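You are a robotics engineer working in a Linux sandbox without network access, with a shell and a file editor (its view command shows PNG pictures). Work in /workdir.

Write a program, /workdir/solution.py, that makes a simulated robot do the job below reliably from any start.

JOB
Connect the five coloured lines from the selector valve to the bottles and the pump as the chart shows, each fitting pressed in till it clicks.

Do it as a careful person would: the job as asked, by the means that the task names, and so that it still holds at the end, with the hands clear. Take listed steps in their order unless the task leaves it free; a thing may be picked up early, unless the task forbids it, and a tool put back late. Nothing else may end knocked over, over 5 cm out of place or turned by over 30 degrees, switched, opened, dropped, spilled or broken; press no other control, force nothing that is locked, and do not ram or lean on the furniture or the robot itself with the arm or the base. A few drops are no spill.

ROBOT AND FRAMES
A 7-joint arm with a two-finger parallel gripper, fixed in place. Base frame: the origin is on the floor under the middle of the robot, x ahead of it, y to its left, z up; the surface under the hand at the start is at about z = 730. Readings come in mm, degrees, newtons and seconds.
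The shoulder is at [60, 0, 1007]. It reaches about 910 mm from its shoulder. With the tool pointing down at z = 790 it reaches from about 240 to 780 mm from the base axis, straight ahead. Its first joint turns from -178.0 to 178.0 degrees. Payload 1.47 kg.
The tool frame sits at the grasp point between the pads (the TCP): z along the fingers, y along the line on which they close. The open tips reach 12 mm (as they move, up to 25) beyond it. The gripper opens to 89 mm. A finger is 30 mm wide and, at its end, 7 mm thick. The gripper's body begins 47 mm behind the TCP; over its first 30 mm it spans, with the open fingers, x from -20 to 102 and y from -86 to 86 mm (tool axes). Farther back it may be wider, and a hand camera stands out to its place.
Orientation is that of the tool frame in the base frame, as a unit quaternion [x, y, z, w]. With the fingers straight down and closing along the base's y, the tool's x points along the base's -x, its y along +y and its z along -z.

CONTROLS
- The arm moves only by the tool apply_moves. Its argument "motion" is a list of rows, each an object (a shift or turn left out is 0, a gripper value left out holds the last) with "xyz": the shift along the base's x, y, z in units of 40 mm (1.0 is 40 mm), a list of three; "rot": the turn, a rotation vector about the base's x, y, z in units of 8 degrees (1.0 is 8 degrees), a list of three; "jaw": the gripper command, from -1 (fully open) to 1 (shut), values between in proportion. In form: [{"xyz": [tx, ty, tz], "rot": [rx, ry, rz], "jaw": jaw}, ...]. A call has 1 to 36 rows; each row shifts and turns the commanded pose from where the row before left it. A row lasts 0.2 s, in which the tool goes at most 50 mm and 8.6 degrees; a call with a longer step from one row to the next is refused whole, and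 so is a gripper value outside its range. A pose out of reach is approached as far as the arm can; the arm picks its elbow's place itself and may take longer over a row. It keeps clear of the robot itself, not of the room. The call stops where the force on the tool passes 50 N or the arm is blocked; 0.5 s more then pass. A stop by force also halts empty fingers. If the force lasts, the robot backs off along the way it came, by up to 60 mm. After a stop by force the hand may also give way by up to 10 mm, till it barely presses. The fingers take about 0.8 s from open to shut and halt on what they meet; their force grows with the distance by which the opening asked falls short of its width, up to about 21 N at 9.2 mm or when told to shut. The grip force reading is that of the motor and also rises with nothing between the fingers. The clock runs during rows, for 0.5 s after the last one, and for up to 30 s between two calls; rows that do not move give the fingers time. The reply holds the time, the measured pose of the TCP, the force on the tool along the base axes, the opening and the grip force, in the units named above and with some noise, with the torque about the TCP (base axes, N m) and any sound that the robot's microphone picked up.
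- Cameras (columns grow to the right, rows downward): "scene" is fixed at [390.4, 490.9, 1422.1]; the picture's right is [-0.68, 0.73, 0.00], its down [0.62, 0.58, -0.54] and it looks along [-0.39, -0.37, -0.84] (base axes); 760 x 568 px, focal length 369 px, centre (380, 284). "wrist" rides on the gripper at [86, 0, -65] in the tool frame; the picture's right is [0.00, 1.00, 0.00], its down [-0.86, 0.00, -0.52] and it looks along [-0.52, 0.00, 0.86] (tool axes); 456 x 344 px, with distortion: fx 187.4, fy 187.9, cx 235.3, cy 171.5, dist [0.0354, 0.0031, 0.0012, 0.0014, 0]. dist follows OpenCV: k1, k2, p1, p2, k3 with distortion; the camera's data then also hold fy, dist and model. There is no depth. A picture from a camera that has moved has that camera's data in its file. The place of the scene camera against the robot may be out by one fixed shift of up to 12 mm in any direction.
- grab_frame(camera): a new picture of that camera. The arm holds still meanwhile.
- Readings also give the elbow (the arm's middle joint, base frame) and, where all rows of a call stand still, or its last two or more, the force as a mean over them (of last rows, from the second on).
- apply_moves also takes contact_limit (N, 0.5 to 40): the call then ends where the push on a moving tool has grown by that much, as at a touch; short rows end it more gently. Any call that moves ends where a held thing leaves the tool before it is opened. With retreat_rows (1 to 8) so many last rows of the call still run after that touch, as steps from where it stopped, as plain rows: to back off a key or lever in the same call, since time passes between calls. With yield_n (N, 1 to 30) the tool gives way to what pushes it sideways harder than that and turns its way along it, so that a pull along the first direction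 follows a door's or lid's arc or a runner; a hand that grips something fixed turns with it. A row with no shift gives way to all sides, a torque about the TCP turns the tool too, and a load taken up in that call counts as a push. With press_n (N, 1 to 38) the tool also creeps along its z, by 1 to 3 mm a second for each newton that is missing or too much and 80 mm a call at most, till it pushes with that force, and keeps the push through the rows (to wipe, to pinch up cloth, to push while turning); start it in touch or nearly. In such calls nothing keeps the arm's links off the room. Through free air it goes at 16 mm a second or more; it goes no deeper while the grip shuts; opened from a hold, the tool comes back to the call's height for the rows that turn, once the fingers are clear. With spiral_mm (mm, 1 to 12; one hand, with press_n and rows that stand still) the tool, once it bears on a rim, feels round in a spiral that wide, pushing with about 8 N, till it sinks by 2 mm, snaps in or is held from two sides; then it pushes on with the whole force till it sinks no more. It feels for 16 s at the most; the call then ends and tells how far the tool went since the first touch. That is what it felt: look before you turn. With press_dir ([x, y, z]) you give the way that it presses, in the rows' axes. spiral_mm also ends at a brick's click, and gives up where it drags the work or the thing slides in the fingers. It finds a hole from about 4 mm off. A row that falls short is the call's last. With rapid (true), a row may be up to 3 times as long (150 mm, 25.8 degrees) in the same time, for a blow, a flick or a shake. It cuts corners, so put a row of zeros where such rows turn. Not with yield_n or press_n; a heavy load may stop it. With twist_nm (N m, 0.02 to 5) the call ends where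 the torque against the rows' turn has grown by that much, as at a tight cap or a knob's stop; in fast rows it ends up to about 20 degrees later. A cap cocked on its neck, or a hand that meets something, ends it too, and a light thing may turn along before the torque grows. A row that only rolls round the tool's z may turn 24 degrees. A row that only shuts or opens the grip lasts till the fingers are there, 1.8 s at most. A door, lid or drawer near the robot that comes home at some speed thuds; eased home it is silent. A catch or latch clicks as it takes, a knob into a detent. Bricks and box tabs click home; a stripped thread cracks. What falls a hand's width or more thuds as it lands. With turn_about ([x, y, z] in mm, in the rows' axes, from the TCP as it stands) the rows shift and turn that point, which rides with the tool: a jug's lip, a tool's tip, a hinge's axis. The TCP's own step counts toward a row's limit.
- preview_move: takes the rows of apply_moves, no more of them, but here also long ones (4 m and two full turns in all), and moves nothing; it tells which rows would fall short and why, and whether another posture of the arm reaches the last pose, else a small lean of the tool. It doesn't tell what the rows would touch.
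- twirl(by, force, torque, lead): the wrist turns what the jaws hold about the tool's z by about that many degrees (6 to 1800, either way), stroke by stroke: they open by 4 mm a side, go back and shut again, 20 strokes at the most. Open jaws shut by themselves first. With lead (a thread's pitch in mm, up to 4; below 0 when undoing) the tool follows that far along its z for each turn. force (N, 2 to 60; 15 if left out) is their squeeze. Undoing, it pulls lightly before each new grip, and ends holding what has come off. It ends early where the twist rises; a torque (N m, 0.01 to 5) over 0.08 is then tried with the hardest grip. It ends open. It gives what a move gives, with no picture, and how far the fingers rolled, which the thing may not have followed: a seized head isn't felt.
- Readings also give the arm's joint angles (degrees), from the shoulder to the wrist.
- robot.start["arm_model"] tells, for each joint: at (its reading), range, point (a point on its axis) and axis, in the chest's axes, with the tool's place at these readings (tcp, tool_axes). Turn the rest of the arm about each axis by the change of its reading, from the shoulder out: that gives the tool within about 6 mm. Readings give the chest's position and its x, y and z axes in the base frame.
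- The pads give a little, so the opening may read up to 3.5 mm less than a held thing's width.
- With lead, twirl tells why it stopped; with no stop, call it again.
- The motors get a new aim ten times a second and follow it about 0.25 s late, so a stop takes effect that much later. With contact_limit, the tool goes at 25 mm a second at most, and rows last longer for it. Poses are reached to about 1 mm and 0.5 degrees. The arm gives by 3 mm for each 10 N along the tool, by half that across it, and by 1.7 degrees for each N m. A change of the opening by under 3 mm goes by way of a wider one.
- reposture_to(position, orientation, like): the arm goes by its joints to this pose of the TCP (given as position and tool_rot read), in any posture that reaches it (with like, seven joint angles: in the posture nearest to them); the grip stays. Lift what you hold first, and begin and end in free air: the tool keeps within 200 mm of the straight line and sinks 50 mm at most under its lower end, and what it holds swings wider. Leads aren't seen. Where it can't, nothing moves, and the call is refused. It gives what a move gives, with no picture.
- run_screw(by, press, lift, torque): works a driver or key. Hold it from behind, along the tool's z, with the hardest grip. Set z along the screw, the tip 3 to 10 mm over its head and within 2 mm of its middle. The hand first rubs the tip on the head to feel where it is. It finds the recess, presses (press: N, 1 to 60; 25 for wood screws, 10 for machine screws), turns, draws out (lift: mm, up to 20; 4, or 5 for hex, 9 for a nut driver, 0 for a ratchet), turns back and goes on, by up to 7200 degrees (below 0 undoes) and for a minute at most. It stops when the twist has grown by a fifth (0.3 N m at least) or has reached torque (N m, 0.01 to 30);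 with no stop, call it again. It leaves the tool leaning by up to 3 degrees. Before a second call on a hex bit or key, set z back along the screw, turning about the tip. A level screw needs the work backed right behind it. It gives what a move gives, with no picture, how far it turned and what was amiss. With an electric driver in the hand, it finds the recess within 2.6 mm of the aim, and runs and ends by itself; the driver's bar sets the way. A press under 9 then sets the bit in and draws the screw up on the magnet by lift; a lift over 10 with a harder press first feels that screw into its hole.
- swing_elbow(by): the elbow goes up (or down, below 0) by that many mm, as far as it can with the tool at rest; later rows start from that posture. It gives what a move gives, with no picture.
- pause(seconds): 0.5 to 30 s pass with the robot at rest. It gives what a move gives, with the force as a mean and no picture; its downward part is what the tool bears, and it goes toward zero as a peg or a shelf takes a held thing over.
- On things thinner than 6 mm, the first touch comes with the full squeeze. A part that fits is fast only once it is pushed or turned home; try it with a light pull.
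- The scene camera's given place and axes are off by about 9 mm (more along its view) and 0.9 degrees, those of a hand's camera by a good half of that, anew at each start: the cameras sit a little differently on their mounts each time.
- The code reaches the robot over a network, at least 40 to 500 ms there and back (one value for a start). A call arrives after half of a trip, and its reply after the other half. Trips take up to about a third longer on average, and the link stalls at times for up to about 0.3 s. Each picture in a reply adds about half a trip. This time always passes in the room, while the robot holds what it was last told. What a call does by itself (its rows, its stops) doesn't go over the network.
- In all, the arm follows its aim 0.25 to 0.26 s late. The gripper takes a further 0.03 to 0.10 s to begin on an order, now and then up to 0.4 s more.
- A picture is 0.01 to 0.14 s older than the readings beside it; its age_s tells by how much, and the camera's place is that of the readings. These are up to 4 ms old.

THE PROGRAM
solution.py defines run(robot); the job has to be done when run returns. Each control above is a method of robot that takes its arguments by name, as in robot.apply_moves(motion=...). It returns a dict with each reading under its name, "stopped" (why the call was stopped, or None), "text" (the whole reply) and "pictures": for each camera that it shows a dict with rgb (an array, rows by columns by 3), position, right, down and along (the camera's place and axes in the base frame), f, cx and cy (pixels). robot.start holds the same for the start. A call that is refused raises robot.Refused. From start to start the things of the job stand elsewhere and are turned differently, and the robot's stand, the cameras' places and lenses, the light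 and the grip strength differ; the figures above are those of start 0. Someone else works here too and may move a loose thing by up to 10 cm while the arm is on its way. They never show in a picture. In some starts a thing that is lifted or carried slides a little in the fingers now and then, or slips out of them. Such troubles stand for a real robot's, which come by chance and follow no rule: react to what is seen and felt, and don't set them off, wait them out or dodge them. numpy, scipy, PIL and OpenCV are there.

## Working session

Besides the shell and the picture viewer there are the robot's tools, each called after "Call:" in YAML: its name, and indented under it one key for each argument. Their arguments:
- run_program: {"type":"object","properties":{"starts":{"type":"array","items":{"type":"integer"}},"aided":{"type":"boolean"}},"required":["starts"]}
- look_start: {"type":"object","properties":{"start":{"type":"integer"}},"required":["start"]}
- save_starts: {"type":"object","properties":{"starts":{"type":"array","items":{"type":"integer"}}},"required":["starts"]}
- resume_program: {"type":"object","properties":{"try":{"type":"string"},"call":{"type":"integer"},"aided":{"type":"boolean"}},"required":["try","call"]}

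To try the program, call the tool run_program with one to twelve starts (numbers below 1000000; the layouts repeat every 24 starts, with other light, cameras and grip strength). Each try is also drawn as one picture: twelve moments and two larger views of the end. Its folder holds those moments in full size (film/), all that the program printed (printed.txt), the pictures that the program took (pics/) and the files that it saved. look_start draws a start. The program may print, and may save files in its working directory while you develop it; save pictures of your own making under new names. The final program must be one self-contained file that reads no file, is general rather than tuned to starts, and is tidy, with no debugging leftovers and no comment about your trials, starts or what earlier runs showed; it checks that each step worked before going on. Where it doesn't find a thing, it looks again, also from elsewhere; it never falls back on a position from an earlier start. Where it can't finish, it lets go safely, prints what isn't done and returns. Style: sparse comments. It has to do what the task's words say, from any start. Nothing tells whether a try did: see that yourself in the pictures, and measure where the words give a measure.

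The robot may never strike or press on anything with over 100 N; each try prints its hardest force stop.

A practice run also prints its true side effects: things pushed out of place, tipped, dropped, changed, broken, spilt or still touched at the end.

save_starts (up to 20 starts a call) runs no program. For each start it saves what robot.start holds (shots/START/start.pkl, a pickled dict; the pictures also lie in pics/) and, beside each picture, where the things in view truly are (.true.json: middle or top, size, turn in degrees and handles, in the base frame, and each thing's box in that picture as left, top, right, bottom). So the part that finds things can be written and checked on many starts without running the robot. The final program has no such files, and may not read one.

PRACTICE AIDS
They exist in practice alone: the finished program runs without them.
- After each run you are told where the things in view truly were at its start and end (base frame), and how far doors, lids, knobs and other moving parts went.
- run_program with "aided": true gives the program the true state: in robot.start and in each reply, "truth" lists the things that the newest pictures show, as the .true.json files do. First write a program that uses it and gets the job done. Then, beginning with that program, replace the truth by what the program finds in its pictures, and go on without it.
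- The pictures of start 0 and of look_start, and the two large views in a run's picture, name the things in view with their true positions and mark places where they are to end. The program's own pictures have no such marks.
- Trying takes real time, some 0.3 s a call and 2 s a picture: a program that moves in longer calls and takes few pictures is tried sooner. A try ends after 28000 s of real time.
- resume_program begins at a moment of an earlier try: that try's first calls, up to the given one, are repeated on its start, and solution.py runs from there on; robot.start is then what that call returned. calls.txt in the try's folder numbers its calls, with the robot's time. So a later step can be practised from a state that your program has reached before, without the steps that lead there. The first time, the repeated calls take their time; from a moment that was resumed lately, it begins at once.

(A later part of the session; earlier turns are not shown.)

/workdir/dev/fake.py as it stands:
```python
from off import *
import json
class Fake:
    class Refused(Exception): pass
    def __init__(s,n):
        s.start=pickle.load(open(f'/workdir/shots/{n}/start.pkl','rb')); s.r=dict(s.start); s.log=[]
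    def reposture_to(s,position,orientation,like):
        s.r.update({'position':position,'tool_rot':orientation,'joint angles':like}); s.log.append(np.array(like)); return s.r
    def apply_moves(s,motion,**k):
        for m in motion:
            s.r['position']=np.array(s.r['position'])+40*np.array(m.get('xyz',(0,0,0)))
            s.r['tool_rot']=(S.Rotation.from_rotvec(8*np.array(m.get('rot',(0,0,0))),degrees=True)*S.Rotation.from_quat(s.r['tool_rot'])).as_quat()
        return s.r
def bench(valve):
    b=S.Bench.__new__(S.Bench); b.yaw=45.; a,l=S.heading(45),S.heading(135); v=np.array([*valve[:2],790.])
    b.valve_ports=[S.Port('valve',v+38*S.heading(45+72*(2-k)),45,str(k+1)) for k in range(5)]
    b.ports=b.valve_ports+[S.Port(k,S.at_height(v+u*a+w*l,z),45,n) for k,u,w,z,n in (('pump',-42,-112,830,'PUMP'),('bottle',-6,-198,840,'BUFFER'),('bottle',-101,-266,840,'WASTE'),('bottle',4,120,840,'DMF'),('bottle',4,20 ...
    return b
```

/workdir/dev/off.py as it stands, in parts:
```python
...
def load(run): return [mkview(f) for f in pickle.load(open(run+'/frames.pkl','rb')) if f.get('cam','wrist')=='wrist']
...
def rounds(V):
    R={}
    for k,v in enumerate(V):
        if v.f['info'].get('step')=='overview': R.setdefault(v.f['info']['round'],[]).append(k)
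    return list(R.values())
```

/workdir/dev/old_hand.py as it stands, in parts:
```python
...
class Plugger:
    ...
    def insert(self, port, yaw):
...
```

```bash
cd /workdir && wc -l src/* && cat src/10_geom.py src/20_arm.py
```

```text
  157 src/10_geom.py
  190 src/20_arm.py
  145 src/30_view.py
  103 src/40_ports.py
   92 src/50_read.py
  205 src/60_lines.py
  119 src/70_bench.py
  187 src/75_plan.py
  180 src/80_hand.py
  130 src/90_run.py
 1508 total
"""Plugs the coloured lines into the selector valve, the bottles and the pump as the chart shows.

Lengths are in mm and angles in degrees, in the robot's base frame.
"""
import itertools
from dataclasses import dataclass

import cv2
import numpy as np
from scipy import ndimage
from scipy.optimize import least_squares, linear_sum_assignment
from scipy.spatial import KDTree
from scipy.spatial.transform import Rotation

TABLE = 730.0
UP = np.array([0.0, 0.0, 1.0])

# Ports: height over the table; the valve's ports lie on a circle.
PORT_HEIGHT = {"valve": 60.0, "pump": 100.0, "bottle": 110.0}
PORT_CIRCLE = 38.0

# Labels: how far behind its port each lies, and its width.
LABEL = {"pump": (41.5, 54.0), "bottle": (-17.0, 37.0)}

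# Fittings: lengths of nose, body and cone, and radii.
NOSE, BODY, CONE = 10.0, 22.0, 8.0
NOSE_R, BODY_R, TUBE_R = 2.5, 6.5, 2.0

# A tube runs straight for STUB from a fitting's middle. From there it drags the other fitting
# along when that is farther than TAUT, and pushes it away when it is nearer than SLACK.
TUBE, STUB, TAUT, SLACK = 360.0, 65.0, 330.0, 235.0
GIVE = 10.0
PAINT = {"red": (205, 72, 68), "yellow": (230, 193, 60), "green": (66, 152, 92), "blue": (64, 102, 192)}
COLOURS = [*PAINT, "white"]

# Tracing a tube: the step, and what a hidden stretch counts for.
STRIDE, UNSEEN = 6.0, 0.12

# Fingers, nearly shut: reach beyond the TCP and half width.
FINGER_TIP, FINGER_HALF = 25.0, 14.5
WIDE, AJAR = 89.0, 23.0

# Grips: how far the fingers lean from square to a fitting, and roll about it.
# At a low port only a good lean keeps the hand off the table.
LOW_GRIPS = [(20, 0), (15, 0), (15, 3), (15, -3)]
HIGH_GRIPS = [(16, 0), (10, 0), (4, 0), (10, 6), (10, -6), (4, 6), (4, -6), (6, 10), (6, -10)]


class Trouble(Exception):
    """A step did not work."""


def unit(v):
    return v / np.linalg.norm(v, axis=-1, keepdims=True)


def heading(angle):
    return np.stack([np.cos(np.radians(angle)), np.sin(np.radians(angle)), np.zeros_like(angle, float)], -1)


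def bearing(v):
    return np.degrees(np.arctan2(v[..., 1], v[..., 0]))


def wrap(angle):
    return (angle + 180.0) % 360.0 - 180.0


def at_height(p, z):
    return p * (1, 1, 0) + z * UP


def apart(p, q):
    return np.linalg.norm((p - q)[..., :2], axis=-1)


def turn(vector):
    return Rotation.from_rotvec(vector, degrees=True).as_matrix()


def tool_axes(yaw, pitch, roll=0.0):
    """Fingers down and camera toward yaw; pitch swings the fingers up that way, roll sideways."""
    ahead = heading(yaw)
    side = np.cross(ahead, UP)
    return turn(ahead * roll) @ turn(side * pitch) @ np.column_stack([ahead, side, -UP])


def waypoints(stops, step, swing):
    """Poses (position, stance) after the first stop, at most so many mm and degrees apart."""
    poses = []
    for (p, s), (q, t) in zip(stops, stops[1:]):
        s, t = np.array(s, float), np.array(t, float)
        count = int(max(np.linalg.norm(q - p) / step, np.linalg.norm(t - s) / swing)) + 1
        poses += [(p + (q - p) * k / count, s + (t - s) * k / count) for k in range(1, count + 1)]
    return poses


@dataclass
class Block:
    """An upright obstacle: a rectangle grown by a radius."""
    centre: np.ndarray
    top: float
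    radius: float = 0.0
    half: tuple = (0.0, 0.0)
    yaw: float = 0.0

    def beside(self, points):
        axes = np.column_stack([heading(self.yaw), heading(self.yaw + 90)])
        out = np.abs((points - self.centre) @ axes) - self.half
        return np.linalg.norm(np.maximum(out, 0), axis=-1) + np.minimum(out.max(-1), 0) - self.radius

    def corners(self):
        rim = [self.centre + self.radius * heading(self.yaw + a) + turn(self.yaw * UP) @ (np.sign(heading(a)) * (*self.half, 0))
               for a in range(15, 360, 30)]
        return np.array([at_height(p, z) for p in rim for z in (TABLE, self.top)])

    def distance(self, points):
        side, above = self.beside(points), points[..., 2] - self.top
        return np.hypot(np.maximum(side, 0), np.maximum(above, 0)) + np.minimum(np.maximum(side, above), 0)


class Cloud:
    """Points on hanging tubes as an obstacle, which gives way a little."""

    def __init__(self, tubes):
        points = np.vstack([np.zeros((1, 3))] + tubes)
        self.tree, self.flat = KDTree(points), KDTree(points[:, :2])

    def beside(self, points):
        return self.flat.query(points[..., :2])[0] + GIVE

    def distance(self, points):
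        return self.tree.query(points)[0] + GIVE


def finger_balls(gap):
    return np.array([(x, s * (gap / 2 + 4), z, r) for s in (-1, 1) for x in (-10, 0, 10)
                     for z, r in ((20, 4.5), (10, 5.5), (0, 6))])


def hand_balls(gap):
    """Spheres (x, y, z, radius) in the tool frame that cover the hand behind its fingertips."""
    balls = [(89, 0, -82, 21), (58, 0, -104, 8), (0, 0, -175, 42), (0, 0, -215, 40), (0, 0, -255, 40)]
    for s in (-1, 1):
        balls += [(x, s * (gap / 2 + y), z, 8) for x in (-7, 7) for y, z in ((5, -12), (10, -28))]
        balls += [(0, s * (gap / 2 + 24), -33, 9), (0, s * (gap / 2 + 39), -45, 10)]
        balls += [(-46, 8 * s, z, 12) for z in (-91, -109)]
        for x, y, z in ((10, 38, -58), (15, 37, -85), (19, 35, -112), (22, 32, -140)):
            balls += [(s * x, k * y, z, 13) for k in (-1, -0.5, 0, 0.5, 1)]
    return np.array(balls, float)


def clearance(blocks, balls, position, axes):
    centres = position + balls[:, :3] @ axes.T
    return min((float((b.distance(centres) - balls[:, 3]).min()) for b in blocks), default=np.inf)


class Kinematics:
    """The arm's joints, for choosing postures that keep off the joint limits and the bench."""

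    def __init__(self, start):
        model, chest = start["arm_model"], np.array(start["chest position"])
        self.home = np.array(model["at"])
        self.low, self.high = np.array(model["range"], float).T
        self.points = np.array(model["point"]) + chest
        self.axes = np.array([unit(a) for a in model["axis"]])
        self.tcp = np.array(model["tcp"]) + chest
        self.tool = Rotation.from_quat(start["tool_rot"]).as_matrix()
        self.shoulder = self.points[0]
        self.seeds = np.random.default_rng(0).uniform(
            [-30, -20, -35, 70, -100, -90, -170], [30, 60, 35, 160, 100, 110, 170], (120, 7))

    def forward(self, joints):
        rot, shift = np.tile(np.eye(3), (len(joints), 1, 1)), np.zeros((len(joints), 3))
        points, axes = [], []
        for j in range(7):
            points.append(rot @ self.points[j] + shift)
            axes.append(rot @ self.axes[j])
            rot = rot @ turn(np.outer(joints[:, j] - self.home[j], self.axes[j]))
            shift = points[-1] - rot @ self.points[j]
        return rot @ self.tcp + shift, rot @ self.tool, np.stack(points, 1), np.stack(axes, 1)

    def postures(self, position, axes, blocks, leeway=0):
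        """Usable postures for a pose of the tool, and a cost for each."""
        joints = self.seeds.copy()
        joints[:, 0] += bearing(position - self.shoulder)
        for _ in range(22):
            tcp, tool, points, hinges = self.forward(joints)
            twist = Rotation.from_matrix(axes @ tool.transpose(0, 2, 1)).as_rotvec()
            error = np.hstack([(position - tcp) / 300, twist])
            jac = np.concatenate([np.cross(hinges, tcp[:, None] - points) / 300, hinges], 2)
            step = jac @ np.linalg.solve(jac.transpose(0, 2, 1) @ jac + 1e-3 * np.eye(6), error[..., None])
            step = np.degrees(step[..., 0])
            step /= np.maximum(1, np.abs(step).max(1, keepdims=True) / 25)
            joints = np.clip(joints + step, self.low + 4, self.high - 4)
        elbow, wrist = points[:, 3], points[:, 5]
        forearm = wrist[:, None] + np.linspace(0, 1, 7)[:, None] * (elbow - wrist)[:, None]
        room = np.min([forearm[..., 2] - TABLE] + [b.distance(forearm) for b in blocks], axis=(0, 2)) - 55
        margin = np.minimum(joints - self.low, self.high - joints)
        # The stand's mast rises behind the shoulder, so the elbow stays ahead of it or well to its side.
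        ahead, aside, raised = (elbow - self.shoulder).T
        ahead = ahead + 0.5 * np.maximum(np.abs(aside) - 150, 0)
        inside_out = np.maximum(0, np.abs(joints[:, 4]) - 60) * (joints[:, 5] < 0)
        cost = ((np.maximum(0, 22 - margin) ** 2).sum(1) * 4 + np.maximum(0, 50 - room) ** 2
                + np.maximum(0, -20 - ahead) ** 2 + joints[:, 2] ** 2 * 0.2 + inside_out ** 2 * 2
                + np.maximum(0, joints[:, 3] - 148) ** 2 + np.maximum(0, -joints[:, 5]))
        good = (np.linalg.norm(error, axis=1) < 2e-3) & (room > 15) & (raised > 45) & (ahead > -70)
        good &= (inside_out < 10 + leeway) & (np.abs(joints[:, 2]) < 40 + leeway / 3)
        return joints[good], cost[good]

    def plan(self, starts, poses, blocks, leeway=0):
        """The smoothest chain of postures from one of these through the poses; empty if there is none."""
        layer, total, history = np.array(starts), np.zeros(len(starts)), []
        for position, axes in poses:
            options, cost = self.postures(position, axes, blocks, leeway)
            if not len(options) or not np.isfinite(total).any():
                return []
            step = options[:, None] - layer[None]
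            through = total + (step ** 2).sum(2) + np.where(np.abs(step).max(2) > 50, np.inf, 0)
            history.append((options, through.argmin(1)))
            layer, total = options, through.min(1) + cost
        index, chain = total.argmin(), []
        for options, parent in reversed(history):
            chain.append(options[index])
            index = parent[index]
        return chain[::-1] if np.isfinite(total.min()) else []


class Arm:
    """Moves the robot and keeps its latest readings. A stance is (yaw, pitch, roll) of the tool."""

    def __init__(self, robot):
        self.robot = robot
        self.kinematics = Kinematics(robot.start)
        self.blocks, self.trail = [], []
        self.sounds = ""
        self.note(robot.start)
        self.stance = np.array([self.natural(bearing(self.axes[:, 0]), self.position), 0.0, 0.0])

    def note(self, reply):
        self.position = np.array(reply["position"], float)
        self.axes = Rotation.from_quat(reply["tool_rot"]).as_matrix()
        self.force = np.array(reply.get("mean force", reply["wrist_force"]), float)
        self.joints = np.array(reply["joint angles"], float)
        self.opening = reply["opening"]
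        self.sounds += str(reply.get("heard", ""))
        return reply["stopped"]

    def outward(self, position):
        return bearing(position - self.kinematics.shoulder)

    def natural(self, yaw, position):
        """The same yaw, within half a turn of the arm's own direction."""
        return self.outward(position) + wrap(yaw - self.outward(position))

    def shift(self, *steps, rest=3, **options):
        rows = [{"xyz": [float(c) / 40 for c in step]} for step in list(steps) + [np.zeros(3)] * rest]
        return self.note(self.robot.apply_moves(motion=rows, **options))

    def glide(self, position, stance=None, pace=20.0, **options):
        """A short straight move."""
        stance = self.stance if stance is None else np.array(stance, float)
        way = position - self.position
        twist = Rotation.from_matrix(tool_axes(*stance) @ self.axes.T).as_rotvec(degrees=True)
        count = int(min(33, max(np.linalg.norm(way) / pace, np.linalg.norm(twist) / 6) + 1))
        row = {"xyz": (way / count / 40).tolist(), "rot": (twist / count / 8).tolist()}
        self.stance = stance
        return self.note(self.robot.apply_moves(motion=[row] * count + [{"xyz": [0, 0, 0]}] * 3, **options))

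    def settle_at(self, position, stance=None):
        self.glide(position, stance, pace=10)
        for _ in range(3):
            if np.linalg.norm(position - self.position) > 0.6:
                self.shift(0.6 * (position - self.position))

    def jaws(self, gap):
        self.note(self.robot.apply_moves(motion=[{"jaw": 1 - 2 * gap / WIDE}]))

    def postures(self, position, stance):
        return self.kinematics.postures(position, tool_axes(*stance), self.blocks)[0]

    def can_pass(self, stops):
        poses = [(p, tool_axes(*s)) for p, s in waypoints(stops, 90, 20)]
        return bool(self.kinematics.plan(self.postures(*stops[0]), poses, self.blocks))

    def route(self, stops, later=()):
        """Legs from here through stops, each (position, stance), in postures that also suit the later stops."""
        here = [(self.position, self.stance)]
        poses = waypoints(here + list(stops) + list(later), 90, 20)
        chain = self.kinematics.plan([self.joints], [(p, tool_axes(*s)) for p, s in poses], self.blocks, 15)
        return [(p, s, q) for (p, s), q in zip(waypoints(here + list(stops), 90, 20), chain)]

    def leg(self, position, stance, joints):
        """True if the hand gets there unhindered."""
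        quaternion = Rotation.from_matrix(tool_axes(*stance)).as_quat()
        try:
            stopped = self.note(self.robot.reposture_to(
                position=position.tolist(), orientation=quaternion.tolist(), like=joints.tolist()))
            self.stance = stance
        except self.robot.Refused:
            stopped = self.glide(position, stance)
        return not stopped and np.linalg.norm(self.force) < 7 and np.linalg.norm(position - self.position) < 15

    def follow(self, legs, holding=False):
        """Goes along the legs, and all the way back if the hand is held up."""
        self.trail = [(self.position, self.stance, self.joints)]
        if not legs:
            raise Trouble("the arm has no way there")
        for leg in legs:
            if not self.leg(*leg):
                self.retrace()
                raise Trouble("the hand was held up on its way")
            if holding and self.opening < BODY_R:
                raise Trouble("the fitting slipped out of the fingers")
            self.trail.append(leg)

    def retrace(self):
        if self.trail:
            self.glide(*self.trail.pop()[:2], pace=12)
            all(self.leg(*earlier) for earlier in reversed(self.trail))
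        self.trail = []

    def bridges(self, start, end):
        """Stops to put between two others, so that the wrist passes through straight in the arm's own plane."""
        yield []
        for steepest, shares in itertools.product((90, 58), ((0.3, 0.75), (0.02, 0.5), (0.5, 0.98))):
            points = [start[0] + (end[0] - start[0]) * share for share in shares]
            yield [(p, np.array([self.outward(p), min(stop[1][1], steepest), 0.0])) for p, stop in zip(points, (start, end))]

    def way_to(self, position, stance, later=()):
        """Legs that take the hand there, over everything on the bench."""
        goal = (position, np.array([self.natural(stance[0], position), stance[1], stance[2]]))
        if not self.postures(*goal).size:
            return []
        up, over = [(at_height(p, max(p[2], TABLE + 190)), s) for p, s in ((self.position, self.stance), goal)]
        rise = [up] if up[0][2] > self.position[2] + 5 else []
        sink = [over, goal] if over[0][2] > position[2] else [goal]
        return next(filter(None, (self.route(rise + bridge + sink, later) for bridge in self.bridges(up, over))), [])

    def straighten(self):
        self.glide(at_height(self.position, max(self.position[2], TABLE + 250)))
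        self.glide(self.position, (self.outward(self.position), 0, 0))

    def travel(self, position, stance):
        self.follow(self.way_to(position, stance))
```

```bash
cd /workdir && cat src/75_plan.py src/80_hand.py
```

```text
def grasp_pose(fitting, grip):
    """The pads on the body's sides, behind its shoulder and clear of the table; camera on the tube's side."""
    lean, roll = grip
    stance = np.array([bearing(-fitting.axis), np.clip(fitting.dip - lean, -26, 10), roll])
    axes = tool_axes(*stance)
    normal = unit(np.cross(fitting.axis, axes[:, 1]))
    position = fitting.centre + fitting.axis * (BODY / 2 - 2.5) - 5 * normal - axes @ (-FINGER_HALF, 0, FINGER_TIP)
    lowest = position[2] - np.abs(axes[2]) @ (FINGER_HALF, AJAR / 2 + 7, FINGER_TIP)
    return position + normal * max(TABLE + 0.5 - lowest, 0) / normal[2], stance


def over_port(held, port, yaw, height):
    """The pose that holds the fitting upright with its tip that high over the port."""
    stance = np.array([yaw, np.degrees(np.arctan2(-held.axis[0], held.axis[2])), 0.0])
    return port.point + height * UP - tool_axes(*stance) @ held.tip, stance


@dataclass(eq=False)
class Move:
    """A fitting, its port, how the fingers take it, and the stops on the way."""
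    fitting: Fitting
    port: Port
    grip: tuple
    stops: list
    cost: float


class Planner:
    """Chooses which fitting goes where, and by a way that leaves the line's other end easy to pick up."""

    def __init__(self, arm, bench, survey):
        self.arm, self.bench, self.survey = arm, bench, survey
        self.balls = np.vstack([finger_balls(AJAR), hand_balls(AJAR)])
        # Where the lines lie at first there is certainly table.
        lying = np.vstack(list(survey.tubes.values())) @ turn(bench.yaw * UP)
        low, high = np.percentile(lying, (1, 99), axis=0)
        self.zone = Block(turn(bench.yaw * UP) @ (low + high) / 2, TABLE, 0, (high - low)[:2] / 2 + (0, 30), bench.yaw)

    def room(self, position, stance, clutter=()):
        return clearance(self.arm.blocks + list(clutter), self.balls, position, tool_axes(*stance))

    def clear(self, stops, least=12, clutter=()):
        return all(self.room(*pose, clutter) > least for pose in waypoints(stops, 20, 8))

    def merit(self, colour, spots, anchor):
        """How well a fitting could be picked up at each spot, with its tube leading toward the anchor."""
        line = spots[:, None] + unit(at_height(anchor - spots, 0))[:, None] * np.array([0, 20, 70, 120])[:, None]
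        tall = np.min([block.beside(line) for block in self.bench.blocks if block.top > TABLE + 20], 0)
        tall = np.minimum(tall, self.survey.hanging.beside(line))
        margin = np.minimum((tall - (40, 45, 50, 30)).min(1), -self.zone.beside(spots) - 10)
        free = KDTree(self.survey.others(colour)[:, :2]).query(line[:, :2, :2])[0].min(1)
        return np.minimum(margin, 35 + 0.1 * margin) + 0.8 * np.minimum(free, 30)

    def best_spot(self, colour, anchor, distance, former):
        spots = at_height(anchor + distance * heading(np.arange(0, 360, 2)), TABLE + BODY_R)
        return spots[(self.merit(colour, spots, anchor) - 0.1 * np.abs(apart(spots, former) - 130)).argmax()]

    def grasp(self, fitting, grips, original=None):
        """The first of the grips that leaves the hand room, and a cost; the grip is None if none does."""
        poses = [grasp_pose(fitting, grip) for grip in grips]
        clutter = self.survey.clutter(original or fitting)
        rooms = [min(self.room(p + UP * h, s, clutter) for h in (0, 30, 60, 100)) for p, s in poses]
        best = int(np.argmax(np.minimum(rooms, 5)))
        body = fitting.centre + np.outer((-12, -6, 0, 6), fitting.axis)
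        covered = self.survey.cover(fitting.colour, body + BODY_R * UP) > 0.15 or self.survey.hanging.beside(body).min() < 28
        if rooms[best] < (-1 if original else 1) or covered and not original:
            return None, np.inf
        position, stance = poses[best]
        heels = position + np.array([(10, y, FINGER_TIP) for y in (-16, -10, 10, 16)]) @ tool_axes(*stance).T
        underfoot = apart(self.survey.others(fitting.colour)[:, None], heels).min() < 6
        return grips[best], 2 * max(8 - rooms[best], 0) + 12 * underfoot

    def plug_yaws(self, held, port):
        """Directions from which hand and arm can get at the port, best first."""
        blocks, rated = self.arm.blocks, []
        for yaw in self.bench.yaw + np.arange(-70, 36, 7):
            position, stance = over_port(held, port, yaw, -NOSE)
            axes = tool_axes(*stance)
            taller = [block for block in blocks if block.top > port.point[2] + 2]
            room = min(clearance(taller, finger_balls(AJAR), position, axes) + 3,
                       clearance(blocks, hand_balls(AJAR), position, axes))
            strain = self.arm.kinematics.postures(position, axes, blocks)[1] if room > 3 else []
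            if len(strain):
                rated.append((min(strain) / 20 - min(room, 13) + 0.03 * abs(yaw - self.bench.yaw), yaw))
        return [yaw for _, yaw in sorted(rated)]

    def run_in(self, held, port):
        """The last stops before a port: the hand tips up, in the arm's plane or the port's, and comes in from the front."""
        for yaw, back in itertools.product(self.plug_yaws(held, port)[:5], (90, 60, 30, 0)):
            end = over_port(held, port, yaw, 10)
            fronts = end[0] - back * heading(yaw) + np.outer(range(12, 140, 15), UP)
            outward, pitch = self.arm.outward(fronts[0]), end[1][1]
            for tipped in ((outward, pitch, 0), (outward, min(pitch, 58), 0), (yaw, pitch, 0)):
                stances = np.array([(tipped[0], 25, 0), tipped, end[1]])
                stops = next(filter(self.clear, ([(front, stance) for stance in stances] for front in fronts)), None)
                if stops and self.arm.can_pass(stops + [end]):
                    return stops + [end]
        return []

    def detours(self, lifted, towing):
        """Pairs of stops to choose from. By way of a high first stop, a line can be turned end for end."""
        def grid(*ticks):
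            points = np.array([self.bench.place(*p) for p in itertools.product(*ticks)])
            return points[np.abs(apart(points, self.arm.kinematics.shoulder) - 510) < 210]

        def upright(points):
            return np.outer(self.arm.outward(points), (1, 0, 0))

        lows = grid(range(-320, -90, 35), range(-385, 386, 35), (80, 150, 220))
        highs = grid((-320, -270, -220), range(-240, 241, 60), [390])[:None if towing else 0]
        firsts = np.repeat(highs, len(lows), 0)
        seconds = np.tile(lows, (len(highs) + 1, 1))
        return [(np.vstack([(lifted[0] + lows) / 2, firsts]), np.vstack([(lifted[1] + upright(lows)) / 2, upright(firsts)])),
                (seconds, upright(seconds))]

    def towing(self, held, poses, spots, pinned):
        """Where the other end gets to as the hand goes through the poses, how far it is dragged, and the most slack."""
        dragged = slack = 0.0
        rise = np.degrees(np.arcsin(held.axis[2]))
        for position, stance in poses:
            ahead, pitch = heading(stance[..., 0]), np.radians(stance[..., 1:2])
            slope = pitch + np.radians(rise)
            bend = position + ahead * (FINGER_TIP * np.sin(pitch) + STUB * np.cos(slope)) + UP * (0.8 * STUB * np.sin(slope) - 15)
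            height, distance = (bend - spots)[:, 2], apart(bend, spots) + 1e-6
            far, near = (np.sqrt(np.maximum(length ** 2 - height ** 2, 1)) for length in (TAUT, SLACK))
            dragged, slack = dragged + np.maximum(distance - far, 0), np.maximum(slack, TAUT - np.hypot(height, distance))
            if not pinned:
                spots = spots + at_height(spots - bend, 0) * (np.clip(distance, near, far) / distance - 1)[:, None]
        return spots, dragged, slack

    def move(self, fitting, port, partner):
        """The best way to take a fitting to a port; None if there is none."""
        arm, survey = self.arm, self.survey
        grip, cost = self.grasp(fitting, LOW_GRIPS if port.kind == "valve" else HIGH_GRIPS)
        if grip is None:
            return None
        position, stance = grasp_pose(fitting, grip)
        stance[0] = arm.natural(stance[0], position)
        held = fitting.in_tool(position, tool_axes(*stance))
        run_in = self.run_in(held, port)
        if not run_in or not arm.postures(position, stance).size:
            return None
        lifted = (position + 45 * UP, stance)
        vias = self.detours(lifted, not partner.plugged)
        stops = [lifted] + vias + run_in
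        poses = [(p + (q - p) * share, s + (t - s) * share) for (p, s), (q, t) in zip(stops, stops[1:])
                 for share in np.linspace(0.1, 1, 10)]
        costs = 0.03 * sum(np.linalg.norm(q - p, axis=-1) for (p, _), (q, _) in zip(stops, stops[1:]))
        if partner.plugged:
            _, dragged, _ = self.towing(held, poses, np.tile(partner.point + STUB * UP, (len(costs), 1)), True)
            costs += dragged + np.maximum(np.linalg.norm(vias[1][0] - partner.point, axis=1) - 280, 0)
        else:
            other = [f.centre for f in survey.fittings[fitting.colour] if f is not fitting]
            start = other[0] if other else np.vstack([fitting.centre, survey.tubes[fitting.colour]])[-1]
            spots, dragged, slack = self.towing(held, poses, np.tile(at_height(start, TABLE + BODY_R), (len(costs), 1)), False)
            tube = vias[1][0] + (spots - vias[1][0]) * np.linspace(0.1, 0.9, 9)[:, None, None]
            snags = np.min([block.distance(tube) for block in self.bench.blocks], (0, 1)) < 15
            costs += 0.6 * np.maximum(slack - 50, 0) + 0.03 * dragged + 40 * snags - self.merit(fitting.colour, spots, port.point)
            cost += 40 * (survey.cover(fitting.colour, survey.tubes[fitting.colour]) > 0.12) + 25 * (port.kind == "valve")
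        least = min(12, self.room(*lifted, [survey.hanging]) - 1)
        for _ in range(40):
            index = costs.argmin()
            stops = [lifted] + [(p[index], s[index]) for p, s in vias] + run_in
            if (self.clear(stops[:3], least, [survey.hanging]) and self.clear(stops[2:4])
                    and arm.can_pass([(position, stance)] + stops)):
                return Move(fitting, port, grip, stops, cost + costs[index])
            costs += sum(weight * (p == p[index]).all(1) for weight, (p, _) in zip((5, 100), vias))
        return None

    def pinch(self, colour, tube, clutter):
        """The first point of a tube at which the hand has room to pinch it, as its index and the pose."""
        others = self.survey.others(colour)
        for index in range(7, len(tube) - 2, 2):
            point = tube[index] if tube[index, 2] > TABLE + 9 else at_height(tube[index], TABLE + TUBE_R)
            if np.linalg.norm(others - point, axis=1).min() < 20 or self.survey.hanging.beside(point) < 28:
                continue
            along = bearing(tube[index + 2] - tube[index - 2])
            rolls = (0, 25, -25) if point[2] > TABLE + 12 else (0, 6, -6)
            for roll, swing, pitch, back in itertools.product(rolls, (0, 25, -25), (0, 20, -20), (0, 180)):
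                stance = np.array([self.arm.natural(along + swing + back, point), pitch, roll])
                axes = tool_axes(*stance)
                position = point - axes @ (-0.6 * np.sign(pitch) * FINGER_HALF, 0, 0.6 * FINGER_TIP)
                position[2] = max(position[2], TABLE + 0.2 + np.abs(axes[2]) @ (FINGER_HALF, AJAR / 2 + 7, FINGER_TIP))
                if (all(self.room(position + h * UP, stance, clutter) > 3 for h in range(0, 150, 20))
                        and self.arm.postures(position, stance).size):
                    return index, position, stance
        return None
class Hand:
    """Picks fittings up, presses them into ports, and pulls lines into the open."""

    def __init__(self, arm, camera, planner):
        self.arm, self.camera, self.planner = arm, camera, planner
        self.held, self.idle = None, arm.force

    def pick(self, fitting, grip, later=()):
        arm, planner = self.arm, self.planner
        position, stance = grasp_pose(fitting, grip)
        arm.jaws(AJAR)
        arm.follow(arm.way_to(at_height(position + 60 * fitting.axis, TABLE + 190), stance * (1, 0, 0))
                   or arm.way_to(at_height(position, TABLE + 190), stance))
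        info(step='over', colour=fitting.colour)
        views = [self.camera.look()]
        seen = fit_fitting(fitting, views, ())
        if seen.quality < 0.45 or apart(seen.centre, fitting.centre) > 8:
            raise Trouble("the fitting is no longer where it was seen")
        arm.follow(arm.way_to(position + 35 * UP, stance, later))
        info(step='pre')
        views.append(self.camera.look())
        seen = fit_fitting(fitting, views, ())
        dbg('fresh', round(seen.quality, 2), seen.centre - fitting.centre, round(seen.dip), round(fitting.dip))
        if apart(seen.centre, fitting.centre) < 2:
            seen = fit_fitting(seen, views + planner.survey.views, planner.bench.blocks)
        if seen.quality < 0.45 or apart(seen.centre, fitting.centre) > 8 or planner.grasp(seen, [grip], fitting)[0] is None:
            raise Trouble("the fitting is no longer where it was seen")
        position, stance = grasp_pose(seen, grip)
        stance[0] = arm.stance[0] + wrap(stance[0] - arm.stance[0])
        if arm.glide(position + 5 * UP, stance, pace=8) or np.linalg.norm(arm.force) > 6:
            raise Trouble("the fingers came down on something")
        arm.settle_at(position, stance)
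        dbg('touch', arm.position - position, arm.force)
        arm.jaws(0)
        dbg('grasp', arm.position - position, arm.force, arm.opening)
        held = seen.in_tool(arm.position, arm.axes)
        if abs(arm.opening - 2 * BODY_R) < 2:
            self.held = Fitting(held.colour, held.centre * (1, 0, 1), unit(held.axis * (1, 0, 1)))
            arm.trail = []
            arm.glide(position + 25 * UP, pace=8)
        self.check_grip()

    def check_grip(self):
        if abs(self.arm.opening - 2 * BODY_R) >= 2:
            raise Trouble("the fingers do not hold the fitting well")

    def plug(self, move):
        arm, port = self.arm, move.port
        self.pick(move.fitting, move.grip, move.stops)
        info(step='grasp'); self.camera.look()
        arm.follow(arm.route(move.stops[:-1], move.stops[-1:]), holding=True)
        self.check_grip()
        info(step='front', held=(self.held.centre, self.held.axis)); self.camera.look()
        yaw = move.stops[-1][1][0]
        if arm.glide(*over_port(self.held, port, yaw, 10), pace=12):
            raise Trouble("the hand was held up on its way")
        self.seat(port, yaw)
        arm.jaws(AJAR)
        self.held, port.plugged = None, True
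        arm.glide(arm.position - 60 * arm.axes[:, 2], pace=10)

    def seat(self, port, yaw):
        """Feels for the hole around where it should be, and presses the fitting in."""
        position, stance = over_port(self.held, port, yaw, 0)
        grid = [(1.5 * i, 1.7 * (j + i % 2 / 2)) for i in range(-4, 5) for j in range(-3, 3)]
        for along, across in sorted(grid, key=lambda g: np.hypot(g[0] - 0.2, 1.8 * g[1]))[:17]:
            aim = position + along * heading(yaw) + across * heading(yaw + 90)
            for force, radius in ((19, 0), (20, 11), (26, 16)):
                if radius:
                    self.sweep(aim, radius)
                clicked, sunk = self.press(aim, stance, force)
                if clicked and self.holds_fast():
                    return
                self.withdraw(aim)
                if sunk < 4:
                    break
        raise Trouble("the fitting did not go in")

    def press(self, aim, stance, force):
        """Pushes down step by step; tells whether the fitting clicked, and how far it sank after the first touch."""
        arm = self.arm
        arm.settle_at(aim + 2.5 * UP, stance)
        arm.sounds, self.idle, touched = "", arm.force, np.inf
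        trace = []
        for _ in range(22):
            push = arm.force - self.idle
            stopped = arm.shift(np.array([0.2 * push[0], 0.2 * push[1], -2.0]))
            push, depth = arm.force - self.idle, aim[2] - arm.position[2]
            trace.append((round(depth, 1), round(push[2], 1)))
            if push[2] > 1.2:
                touched = min(touched, depth)
            if "snap" in arm.sounds or push[2] > (force if depth - touched > 0.8 else 6.5):
                break
            if stopped or min(depth, touched) > 0.7 * NOSE or depth > 1.5 * NOSE:
                self.withdraw(aim)
                raise Trouble("the fitting has shifted in the fingers")
        dbg('press', ' '.join(f'{a}/{b}' for a, b in trace), (arm.position - aim)[:2], arm.opening)
        return "snap" in arm.sounds, depth - touched

    def holds_fast(self):
        """Tries the fitting with a light pull, and presses it home again."""
        self.ease(self.idle + UP)
        seat = self.arm.position[2]
        self.ease(self.idle - 3.5 * UP)
        dbg('pull', self.arm.force - self.idle, round(self.arm.position[2] - seat, 1))
        if self.arm.position[2] > seat + 3 or "pop" in self.arm.sounds:
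            return False
        self.ease(self.idle + 12 * UP)
        dbg('home', self.arm.force - self.idle, round(self.arm.position[2] - seat, 1))
        self.ease(self.idle + UP)
        return True

    def withdraw(self, aim):
        self.ease(self.idle)
        self.arm.glide(at_height(self.arm.position, aim[2] + 5), pace=6)
        self.check_grip()

    def sweep(self, aim, radius):
        """Circles the port with the fitting's nose, to push away a tube that lies in the way."""
        dbg('TROUBLE sweep', radius)
        self.arm.settle_at(aim + 0.7 * UP)
        spiral = np.minimum(np.arange(20) * 3, radius)[:, None] * heading(np.arange(20) * 30)
        self.arm.shift(*np.diff(spiral, axis=0), contact_limit=6)
        self.arm.glide(aim + 5 * UP, pace=6)

    def ease(self, goal):
        """Moves until the force on the tool is about the goal."""
        for _ in range(8):
            excess = self.arm.force - goal
            if np.linalg.norm(excess) < 1.8:
                break
            self.arm.shift(np.clip(excess * (0.15, 0.15, 0.45), -5, 5))

    def put_back(self):
        self.arm.retrace()
        self.arm.glide(at_height(self.arm.position, TABLE + 33), pace=6, contact_limit=8)

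    def let_go(self):
        self.arm.jaws(AJAR)
        self.held = None
        self.arm.glide(self.arm.position - 45 * self.arm.axes[:, 2], pace=10)

    def fetch(self, tube, pinch, anchor, spot, lift):
        """Pinches a tube and brings its first end to the spot, by lifting it or else by dragging it."""
        arm = self.arm
        index, position, stance = pinch
        arm.jaws(AJAR)
        arm.travel(position + 30 * UP, stance)
        info(step='pinch'); self.camera.look()
        arm.glide(position, pace=6, contact_limit=10)
        arm.jaws(0)
        dbg('pinch', index, len(tube), position, stance, arm.opening, arm.force, lift)
        if arm.opening < 1:
            raise Trouble("the fingers missed the tube")
        leash = max(min((len(tube) - index) * STRIDE + np.linalg.norm(tube[-1] - anchor) - 30, TUBE - index * STRIDE), 50)
        loose = max(TUBE - leash, 30)
        back = heading(bearing(anchor - spot))
        swing = wrap(bearing(back) - bearing(tube[index + 2] - tube[index - 2]))
        turned = np.array([arm.outward(spot) + np.clip(arm.stance[0] + swing - arm.outward(spot), -150, 150), 0, 0])

        def within_leash(point, height):
            rise = np.clip(TABLE + height - anchor[2], -0.8 * leash, 0.8 * leash)
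            reach = min(apart(point, anchor), np.sqrt(leash ** 2 - rise ** 2))
            return anchor + reach * heading(bearing(point - anchor)) + rise * UP

        arm.glide(arm.position + 25 * UP, pace=8)
        stops = [(arm.position + 5 * UP, arm.stance)]
        if lift or loose > 140:
            stops += [(within_leash(position, 130 + loose), arm.stance * (1, 0, 0)), (within_leash(spot, 130 + loose), turned)]
        for height in np.arange(40 + 0.15 * loose, 130 + loose, 15):
            goal = within_leash(spot + 0.7 * loose * back, height)
            low = [(goal, stops[-1][1]), (goal, turned)]
            if self.planner.clear(stops[-1:] + low, 2):
                stops += low
                break
        arm.follow(arm.route(stops))
        info(step='fetched'); self.camera.look()
        self.let_go()
```

```bash
cd /workdir && cat src/90_run.py; cat dev/why.py; cat dev/rp.py; cat runs/029_start3118/dbg.txt | tail -60
```

```text
class Job:
    """Looks, does the next thing, and looks again until every line is connected."""

    def __init__(self, arm):
        self.arm, self.camera = arm, Camera(arm)
        self.bench = Bench(arm, self.camera)
        info(ports=[(p.kind, p.point, p.name) for p in self.bench.ports], yaw=self.bench.yaw)
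        self.setbacks, self.misses = dict.fromkeys(COLOURS, 0), []
        survey = self.look_over()
        if not all(survey.fittings.values()):
            survey = self.look_over(widely=True)
        if not any(survey.fittings.values()):
            raise Trouble("the lines were not found")
        self.planner = Planner(arm, self.bench, survey)
        self.hand = Hand(arm, self.camera, self.planner)

    def ports(self, colour):
        return [port for port in self.bench.ports if port.colour == colour]

    def open_lines(self):
        return [colour for colour in COLOURS if not all(port.plugged for port in self.ports(colour))]

    def look_over(self, widely=False):
        bench = self.bench
        aims = [(-225, 150, 360, 20), (-215, 0, 385, 5), (-225, -150, 360, 20)]
        if (self.arm.position - bench.valve) @ heading(bench.yaw + 90) < 0:
            aims.reverse()
        if widely:
            aims += [(-200, -310, 400, 15), (-20, -170, 440, 28), (0, 50, 440, 28), (-120, 290, 420, 25)]
        info(step='overview', round=_LOG['calls'])
        aims = [(bench.place(ahead, left), far, bench.yaw, pitch) for ahead, left, far, pitch in aims]
        views = list(self.camera.tour(aims))
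        if len(views) < 2:
            self.arm.straighten()
            views = list(self.camera.tour(aims))
        if len(views) < 2:
            raise Trouble("the arm cannot get to where it sees the bench")
        for port in bench.ports:
            if port.plugged and sum(locate_port(view, port.kind, port.point, 2) is not None for view in views) > 1:
                dbg('UNPLUGGED', port)
                port.plugged = False
        self.arm.blocks = bench.blocks + [Block(port.point, port.point[2] + BODY + CONE, BODY_R)
                                          for port in bench.ports if port.plugged]
        free_ends = {colour: sum(not port.plugged for port in self.ports(colour)) for colour in self.open_lines()}
        return Survey(views, bench, free_ends)

    def next_lines(self):
        """A line that is half done; else those whose valve ports are farthest back, since a fitting bars the way past it."""
        lines = [colour for colour in self.open_lines() if self.setbacks[colour] < 8]
        depth = {colour: self.ports(colour)[0].point @ heading(self.bench.yaw) for colour in lines}
        return ([colour for colour in lines if any(port.plugged for port in self.ports(colour))][:1]
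                or [colour for colour in lines if depth[colour] > max(depth.values()) - 35])

    def anchor(self, colour, end):
        """What holds a line's other end in place, and how far from it this end likes to lie."""
        plugged = [port.point for port in self.ports(colour) if port.plugged]
        return (plugged[0], 285) if plugged else (end, TUBE)

    def best_move(self, lines):
        planner = self.planner
        if min(self.setbacks[colour] for colour in lines) >= 3:
            # As a last resort the hand may brush hanging tubes aside.
            planner.survey.hanging = Cloud([])
        moves = [planner.move(fitting, port, partner) for colour in lines for fitting in planner.survey.fittings[colour]
                 for port, partner in itertools.permutations(self.ports(colour)) if not port.plugged]
        report(self, lines, moves, min(filter(None, moves), key=self.reluctance, default=None))
        return min(filter(None, moves), key=self.reluctance, default=None)

    def reluctance(self, move):
        fitting = move.fitting
        misses = sum(apart(fitting.centre, spot) < 15 for spot in self.misses)
        return move.cost + 10 * self.setbacks[fitting.colour] + 60 * misses + 300 * max(0.72 - fitting.quality, 0)

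    def step(self, lines):
        move = self.best_move(lines)
        if not move:
            self.planner.survey = self.look_over(widely=True)
            move = self.best_move(lines)
        colour = move.fitting.colour if move else min(lines, key=self.setbacks.get)
        try:
            if move:
                self.hand.plug(move)
                return
            self.bring_out(colour)
        except Trouble as trouble:
            print(f"{colour} line: {trouble}")
            dbg('TROUBLE', trouble)
            if move:
                self.misses.append(move.fitting.centre)
            if self.hand.held and self.arm.opening > 1:
                self.hand.put_back()
            self.hand.let_go()
        self.setbacks[colour] += 1

    def bring_out(self, colour):
        """Pulls an end that cannot be grasped into the open, by its tube."""
        survey = self.planner.survey
        ends, options = survey.fittings[colour], []
        ways = [np.vstack([end.tail, plain_part(trace_tube(survey.views, colour, end.tail, -end.axis, TUBE))[:, :3]]) for end in ends]
        if not ends:
            tube = survey.whole_tube(colour)
            ways = [max(tube, tube[::-1], key=lambda way: np.linalg.norm(way[0] - self.anchor(colour, self.bench.valve)[0]))]
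        for way in ways:
            anchor, distance = self.anchor(colour, way[-1])
            pinch = self.planner.pinch(colour, way, survey.clutter(None)) or self.planner.pinch(colour, way, [])
            if pinch:
                options.append((way, pinch, anchor, self.planner.best_spot(colour, anchor, distance, way[0]), not ends))
        if not options:
            raise Trouble("there is no room to get hold of it")
        self.hand.fetch(*min(options, key=lambda option: option[1][0]))

    def work(self):
        for _ in range(40):
            lines = self.next_lines()
            if not lines:
                break
            self.step(lines)
            self.planner.survey = self.look_over(widely=not self.open_lines())


def run(robot):
    arm, job = Arm(robot), None
    try:
        job = Job(arm)
        job.work()
    except (Trouble, robot.Refused) as trouble:
        print(f"Stopped: {trouble}")
        arm.jaws(AJAR)
    left = job.open_lines() if job else COLOURS
    print(f"Not connected: the {', '.join(left)} line(s)." if left else "All five lines are connected.")
from rp import *
for a in sys.argv[1:]:
  r,n=a.split(':'); job,vs=setup(glob.glob('runs/'+r.replace('_','_start'))[0],int(n)); pl,b=job.planner,job.bench; sv=pl.survey; arm=job.arm
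  print('==',a)
  for c in job.next_lines():
   for f in sv.fittings[c]:
    body=f.centre+np.outer((-12,-6,0,6),f.axis)
    print(c,b.uv(f.centre),round(S.wrap(S.bearing(f.axis)-b.yaw)),'cover',round(float(sv.cover(c,body+6.5*S.UP)),2),'hang',round(sv.hanging.beside(body).min()))
    for p,q in itertools.permutations(job.ports(c)):
        if p.plugged: continue
        G=S.LOW_GRIPS if p.kind=='valve' else S.HIGH_GRIPS
        g,_=pl.grasp(f,G)
        print('  ',p.name,'rooms',[round(min(pl.room(x+S.UP*h,s,sv.clutter(f)) for h in (0,30,60,100))) for x,s in [S.grasp_pose(f,g) for g in G]],'bare',[round(min(pl.room(x+S.UP*h,s) for h in (0,30,60,100))) for x,s in [S.grasp_pose(f,g) for g in G]],g)
        if g is None: continue
        x,s=S.grasp_pose(f,g); s[0]=arm.natural(s[0],x); held=f.in_tool(x,S.tool_axes(*s))
        P=arm.postures(x,s)
        print('      rel yaw',round(s[0]-arm.outward(x)),'run_in',len(pl.run_in(held,p)),'postures',len(P),P[:1].round(),'move',pl.move(f,p,q) is not None)
# replay the planner on recorded overview rounds: rp.py run:round ...
from fake import *
import time,itertools,re
def setup(r,n):
    V=load(r); b=benchof(V); R=rounds(V); vs=[V[k] for k in R[n]]; s=int(r.split('start')[-1])
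    for p in b.ports:
        v=b.uv(p.point)[1]; p.colour=dict(zip('12345','blue red white yellow green'.split())).get(p.name) or min(((-265,'yellow'),(-198,'green'),(-112,'white'),(120,'red'),(205,'blue')),key=lambda t:abs(t[0]-v))[1]
    last=None
    for l in open(r+'/dbg.txt'):
        if int(l[1:].split()[0])>vs[0].f['call']: break
        m=re.search(r'MOVE (\w+) (\w+)',l)
        if m: last=[p for p in b.ports if (p.colour,p.name)==m.groups()][0]
        if '] home' in l: last.plugged=True
    b.blocks=b.obstacles(); arm=S.Arm(Fake(s if os.path.exists(f'shots/{s}') else s%24)); arm.blocks=b.blocks+[S.Block(p.point,p.point[2]+30,6.5) for p in b.ports if p.plugged]
    pl=S.Planner(arm,b,S.Survey([V[k] for k in R[0]],b,dict.fromkeys(S.COLOURS,2)))
    job=S.Job.__new__(S.Job); job.arm=arm; job.bench=b; job.planner=pl; job.setbacks=dict.fromkeys(S.COLOURS,0)
    pl.survey=S.Survey(vs,b,{c:sum(not p.plugged for p in job.ports(c)) for c in job.open_lines()})
    return job,vs
if __name__=='__main__':
  for a in sys.argv[1:]:
    r,n=a.split(':'); job,vs=setup(glob.glob('runs/'+r.replace('_','_start'))[0],int(n)); pl,b=job.planner,job.bench; U=lambda p:b.uv(p).round().astype(int).tolist(); t=time.time()
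    ms=[pl.move(f,p,q) for c in job.next_lines() for f in pl.survey.fittings[c] for p,q in itertools.permutations(job.ports(c)) if not p.plugged]
    print(a,[(c[0],U(f.centre)[:2]) for c in job.next_lines() for f in pl.survey.fittings[c]],round(time.time()-t,1))
    for m in sorted(filter(None,ms),key=lambda m:m.cost)[:2]: print('   ',m.fitting.colour,U(m.fitting.centre)[1],m.port.name,m.grip,round(m.cost),U(m.stops[1][0]),U(m.stops[2][0]),'land',U(m.landing)[:2])
    if not any(ms):
        job.look_over=lambda w:pl.survey; job.hand=NS(fetch=lambda way,p,anc,spot,h:print('    fetch',U(way[0]),len(way),p[0],U(p[1]),p[2]-(45,0,0),U(spot),h))
        try: job.bring_out(job.next_lines()[0])
        except S.Trouble as e: print('   ',e)
[701 900s v64] heard snap
[701 900s v64] press -1.1/0.1 0.4/1.0 1.9/2.7 3.2/4.4 4.1/4.9 4.6/6.6 4.9/7.6 5.4/9.3 6.1/10.6 9.9/9.3 [0.41 0.56] 12.3
[713 917s v64] pull [-0.21  3.05  1.67] 0.1
[718 924s v64] home [-0.73 -0.16 10.89] -0.3
[740 950s v67] seen {'blue': [([-85, 185, 9], -117, -16, 0.82)]}
[769 980s v73] tour (array([-18.07, 752.02, 730.  ]), 420, np.float64(45.18907757580985), 25) the arm has no way there
[769 980s v73] seen {'blue': [([-84, 186, 8], -116, -14, 0.83)]}
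[770 986s v73] TROUBLE the arm has no way there
[785 1001s v76] seen {'blue': [([-84, 185, 8], -117, -15, 0.82)]}
[814 1029s v82] tour (array([-18.07, 752.02, 730.  ]), 420, np.float64(45.18907757580985), 25) the arm has no way there
[814 1029s v82] seen {'blue': [([-84, 185, 9], -116, -14, 0.83)]}
[815 1034s v82] TROUBLE the arm has no way there
[830 1050s v85] seen {'blue': [([-85, 186, 8], -117, -15, 0.83)]}
[859 1080s v91] tour (array([-18.07, 752.02, 730.  ]), 420, np.float64(45.18907757580985), 25) the arm has no way there
[859 1080s v91] seen {'blue': [([-84, 186, 9], -116, -14, 0.82)]}
[860 1086s v91] TROUBLE the arm has no way there
[875 1103s v94] seen {'blue': [([-84, 185, 8], -117, -16, 0.82)]}
[904 1133s v100] tour (array([-18.07, 752.02, 730.  ]), 420, np.float64(45.18907757580985), 25) the arm has no way there
[904 1133s v100] seen {'blue': [([-84, 186, 9], -116, -14, 0.82)]}
[905 1137s v100] TROUBLE the arm has no way there
[920 1154s v103] seen {'blue': [([-84, 186, 8], -117, -14, 0.82)]}
[949 1184s v109] tour (array([-18.07, 752.02, 730.  ]), 420, np.float64(45.18907757580985), 25) the arm has no way there
[949 1184s v109] seen {'blue': [([-84, 186, 8], -116, -14, 0.82)]}
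[950 1189s v109] TROUBLE the arm has no way there
[965 1205s v112] seen {'blue': [([-85, 185, 8], -117, -14, 0.82)]}
[994 1234s v118] tour (array([-18.07, 752.02, 730.  ]), 420, np.float64(45.18907757580985), 25) the arm has no way there
[994 1234s v118] seen {'blue': [([-84, 186, 8], -116, -13, 0.82)]}
[995 1238s v118] TROUBLE the arm has no way there
[1010 1254s v121] seen {'blue': [([-84, 186, 8], -117, -14, 0.82)]}
[1039 1283s v127] tour (array([-18.07, 752.02, 730.  ]), 420, np.float64(45.18907757580985), 25) the arm has no way there
[1039 1283s v127] seen {'blue': [([-84, 186, 8], -116, -14, 0.83)]}
[1049 1298s v128] pinch 7 21 [ 64.31 763.31 760.43] [73.56 20.    6.  ] 0.0 [-1.01 -4.97  0.48] False
[1049 1298s v128] TROUBLE the fingers missed the tube
[1065 1315s v131] seen {'blue': [([-84, 186, 8], -117, -14, 0.82)]}
[1094 1345s v137] tour (array([-18.07, 752.02, 730.  ]), 420, np.float64(45.18907757580985), 25) the arm has no way there
[1094 1345s v137] seen {'blue': [([-84, 186, 8], -116, -14, 0.82)]}
[1104 1364s v138] pinch 41 53 [129.17 782.92 875.75] [107.99  20.     0.  ] 13.6 [-0.81 -0.47  0.66] False
[1105 1366s v138] heard pop
[1105 1366s v138] TROUBLE the arm has no way there
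[1121 1383s v141] seen {'green': [([-88, -173, 7], -89, 6, 0.85), ([-53, 222, 6], 79, 3, 0.81)]}
[1121 1383s v141] costs [('g', -173, 'bottle', -13)] cover {'green': 0.0}
[1121 1383s v141] MOVE green bottle grip (10, 0) hi [-320, 0, 390] via [-145, -175, 220] front [-112, -172, 163] yaw -14
[1134 1399s v143] fresh 0.85 [0.6  0.   0.18] 8 6
[1136 1403s v143] touch [-0.14  0.28  0.4 ] [ 0.25 -0.16  0.22]
[1137 1404s v143] grasp [-0.14  0.28  0.4 ] [-0.09  0.08  0.25] 12.5
[1155 1427s v144] posture [ 70.  37. -11. 151.   1. -88.   7.] [102.8, 49.5, -45.3, 151.6, 3.0, -87.4, 33.7]
[1173 1452s v145] heard snap
[1173 1452s v145] press -1.6/0.1 0.2/1.8 0.3/4.4 3.3/5.4 3.8/4.6 4.8/6.5 5.7/9.4 6.4/10.8 10.1/9.4 [0.71 0.69] 12.5
[1180 1462s v145] pull [ 1.04  0.81 -3.9 ] 0.2
[1186 1470s v145] home [-0.36 -0.49 12.17] -0.6
[1213 1503s v148] seen {'green': [([-203, 4, 7], 138, -2, 0.84)]}
[1213 1503s v148] MOVE green 5 grip (20, 0) hi [-186, -3, 77] via [-180, 0, 80] front [-140, 5, 117] yaw -14
[1225 1516s v150] fresh 0.86 [-0.13 -0.31 -0.3 ] 3 -2
[1228 1522s v150] touch [-0.15  0.46  0.22] [0.1  0.11 0.  ]
[1229 1523s v150] grasp [-0.15  0.46  0.12] [-0.06  0.04 -0.27] 12.3
[1259 1561s v152] heard snap
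[1259 1561s v152] press -0.7/-0.3 1.2/1.1 2.2/2.4 3.2/4.0 4.3/4.8 5.3/7.4 5.8/8.3 6.3/10.4 10.3/9.0 [-0.13 -0.15] 12.6
[1265 1570s v152] pull [ 0.5   1.11 -4.66] 0.1
[1272 1579s v152] home [-0.92 -0.21 10.95] -0.5
[1299 1611s v155] real time 1216 cpu 128 MB 406
```

```bash
cd /workdir && grep -n "MOVE\|costs" runs/029_start3118/dbg.txt | tail -8; ls runs/029_start3118; python3 - <<'E'
import sys
sys.path.insert(0,'dev')
from fake import *
V=load('runs/029_start3118'); R=rounds(V); print([(i,r) for i,r in enumerate(R)])
E
```

```text
57:[468 591s v46] costs [('r', 223, '2', -4), ('r', 223, 'bottle', -41), ('r', -175, '2', 13), ('r', -175, 'bottle', -14)] cover {'red': 0.0}
58:[468 591s v46] MOVE red bottle grip (16, 0) hi [-210, 211, 77] via [-180, 210, 80] front [-107, 120, 166] yaw 0
67:[564 718s v53] MOVE red 2 grip (20, 0) hi [-191, -39, 77] via [-180, -35, 80] front [-101, 36, 117] yaw 0
76:[648 826s v60] costs [('g', 214, '5', 49), ('g', 214, 'bottle', -14), ('g', -183, '5', 48), ('g', -183, 'bottle', -21), ('b', 212, '1', 30), ('b', 212, 'bottle', -24), ('b', -186, '1', 33), ('b', -186, 'bottle', -24)] cover {'green': 0.0, 'blue': 0.0}
77:[648 826s v60] MOVE blue bottle grip (16, 0) hi [-270, -60, 390] via [-180, 175, 220] front [-106, 205, 166] yaw 0
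121:[1121 1383s v141] costs [('g', -173, 'bottle', -13)] cover {'green': 0.0}
122:[1121 1383s v141] MOVE green bottle grip (10, 0) hi [-320, 0, 390] via [-145, -175, 220] front [-112, -172, 163] yaw -14
132:[1213 1503s v148] MOVE green 5 grip (20, 0) hi [-186, -3, 77] via [-180, 0, 80] front [-140, 5, 117] yaw -14
calls.txt
dbg.txt
film
film.png
frames.pkl
log.pkl
pics
printed.txt
solution.py
[(0, [16, 17, 18]), (1, [23, 24, 25]), (2, [30, 31, 32]), (3, [37, 38, 39]), (4, [44, 45, 46]), (5, [51, 52, 53]), (6, [58, 59, 60]), (7, [65, 66, 67]), (8, [68, 69, 70, 71, 72, 73]), (9, [74, 75, 76]), (10, [77, 78, 79, 80, 81, 82]), (11, [83, 84, 85]), (12, [86, 87, 88, 89, 90, 91]), (13, [92, 93, 94]), (14, [95, 96, 97, 98, 99, 100]), (15, [101, 102, 103]), (16, [104, 105, 106, 107, 108, 109]), (17, [110, 111, 112]), (18, [113, 114, 115, 116, 117, 118]), (19, [119, 120, 121]), (20, [122, 123, 124, 125, 126, 127]), (21, [129, 130, 131]), (22, [132, 133, 134, 135, 136, 137]), (23, [139, 140, 141]), (24, [146, 147, 148]), (25, [153, 154, 155])]
```

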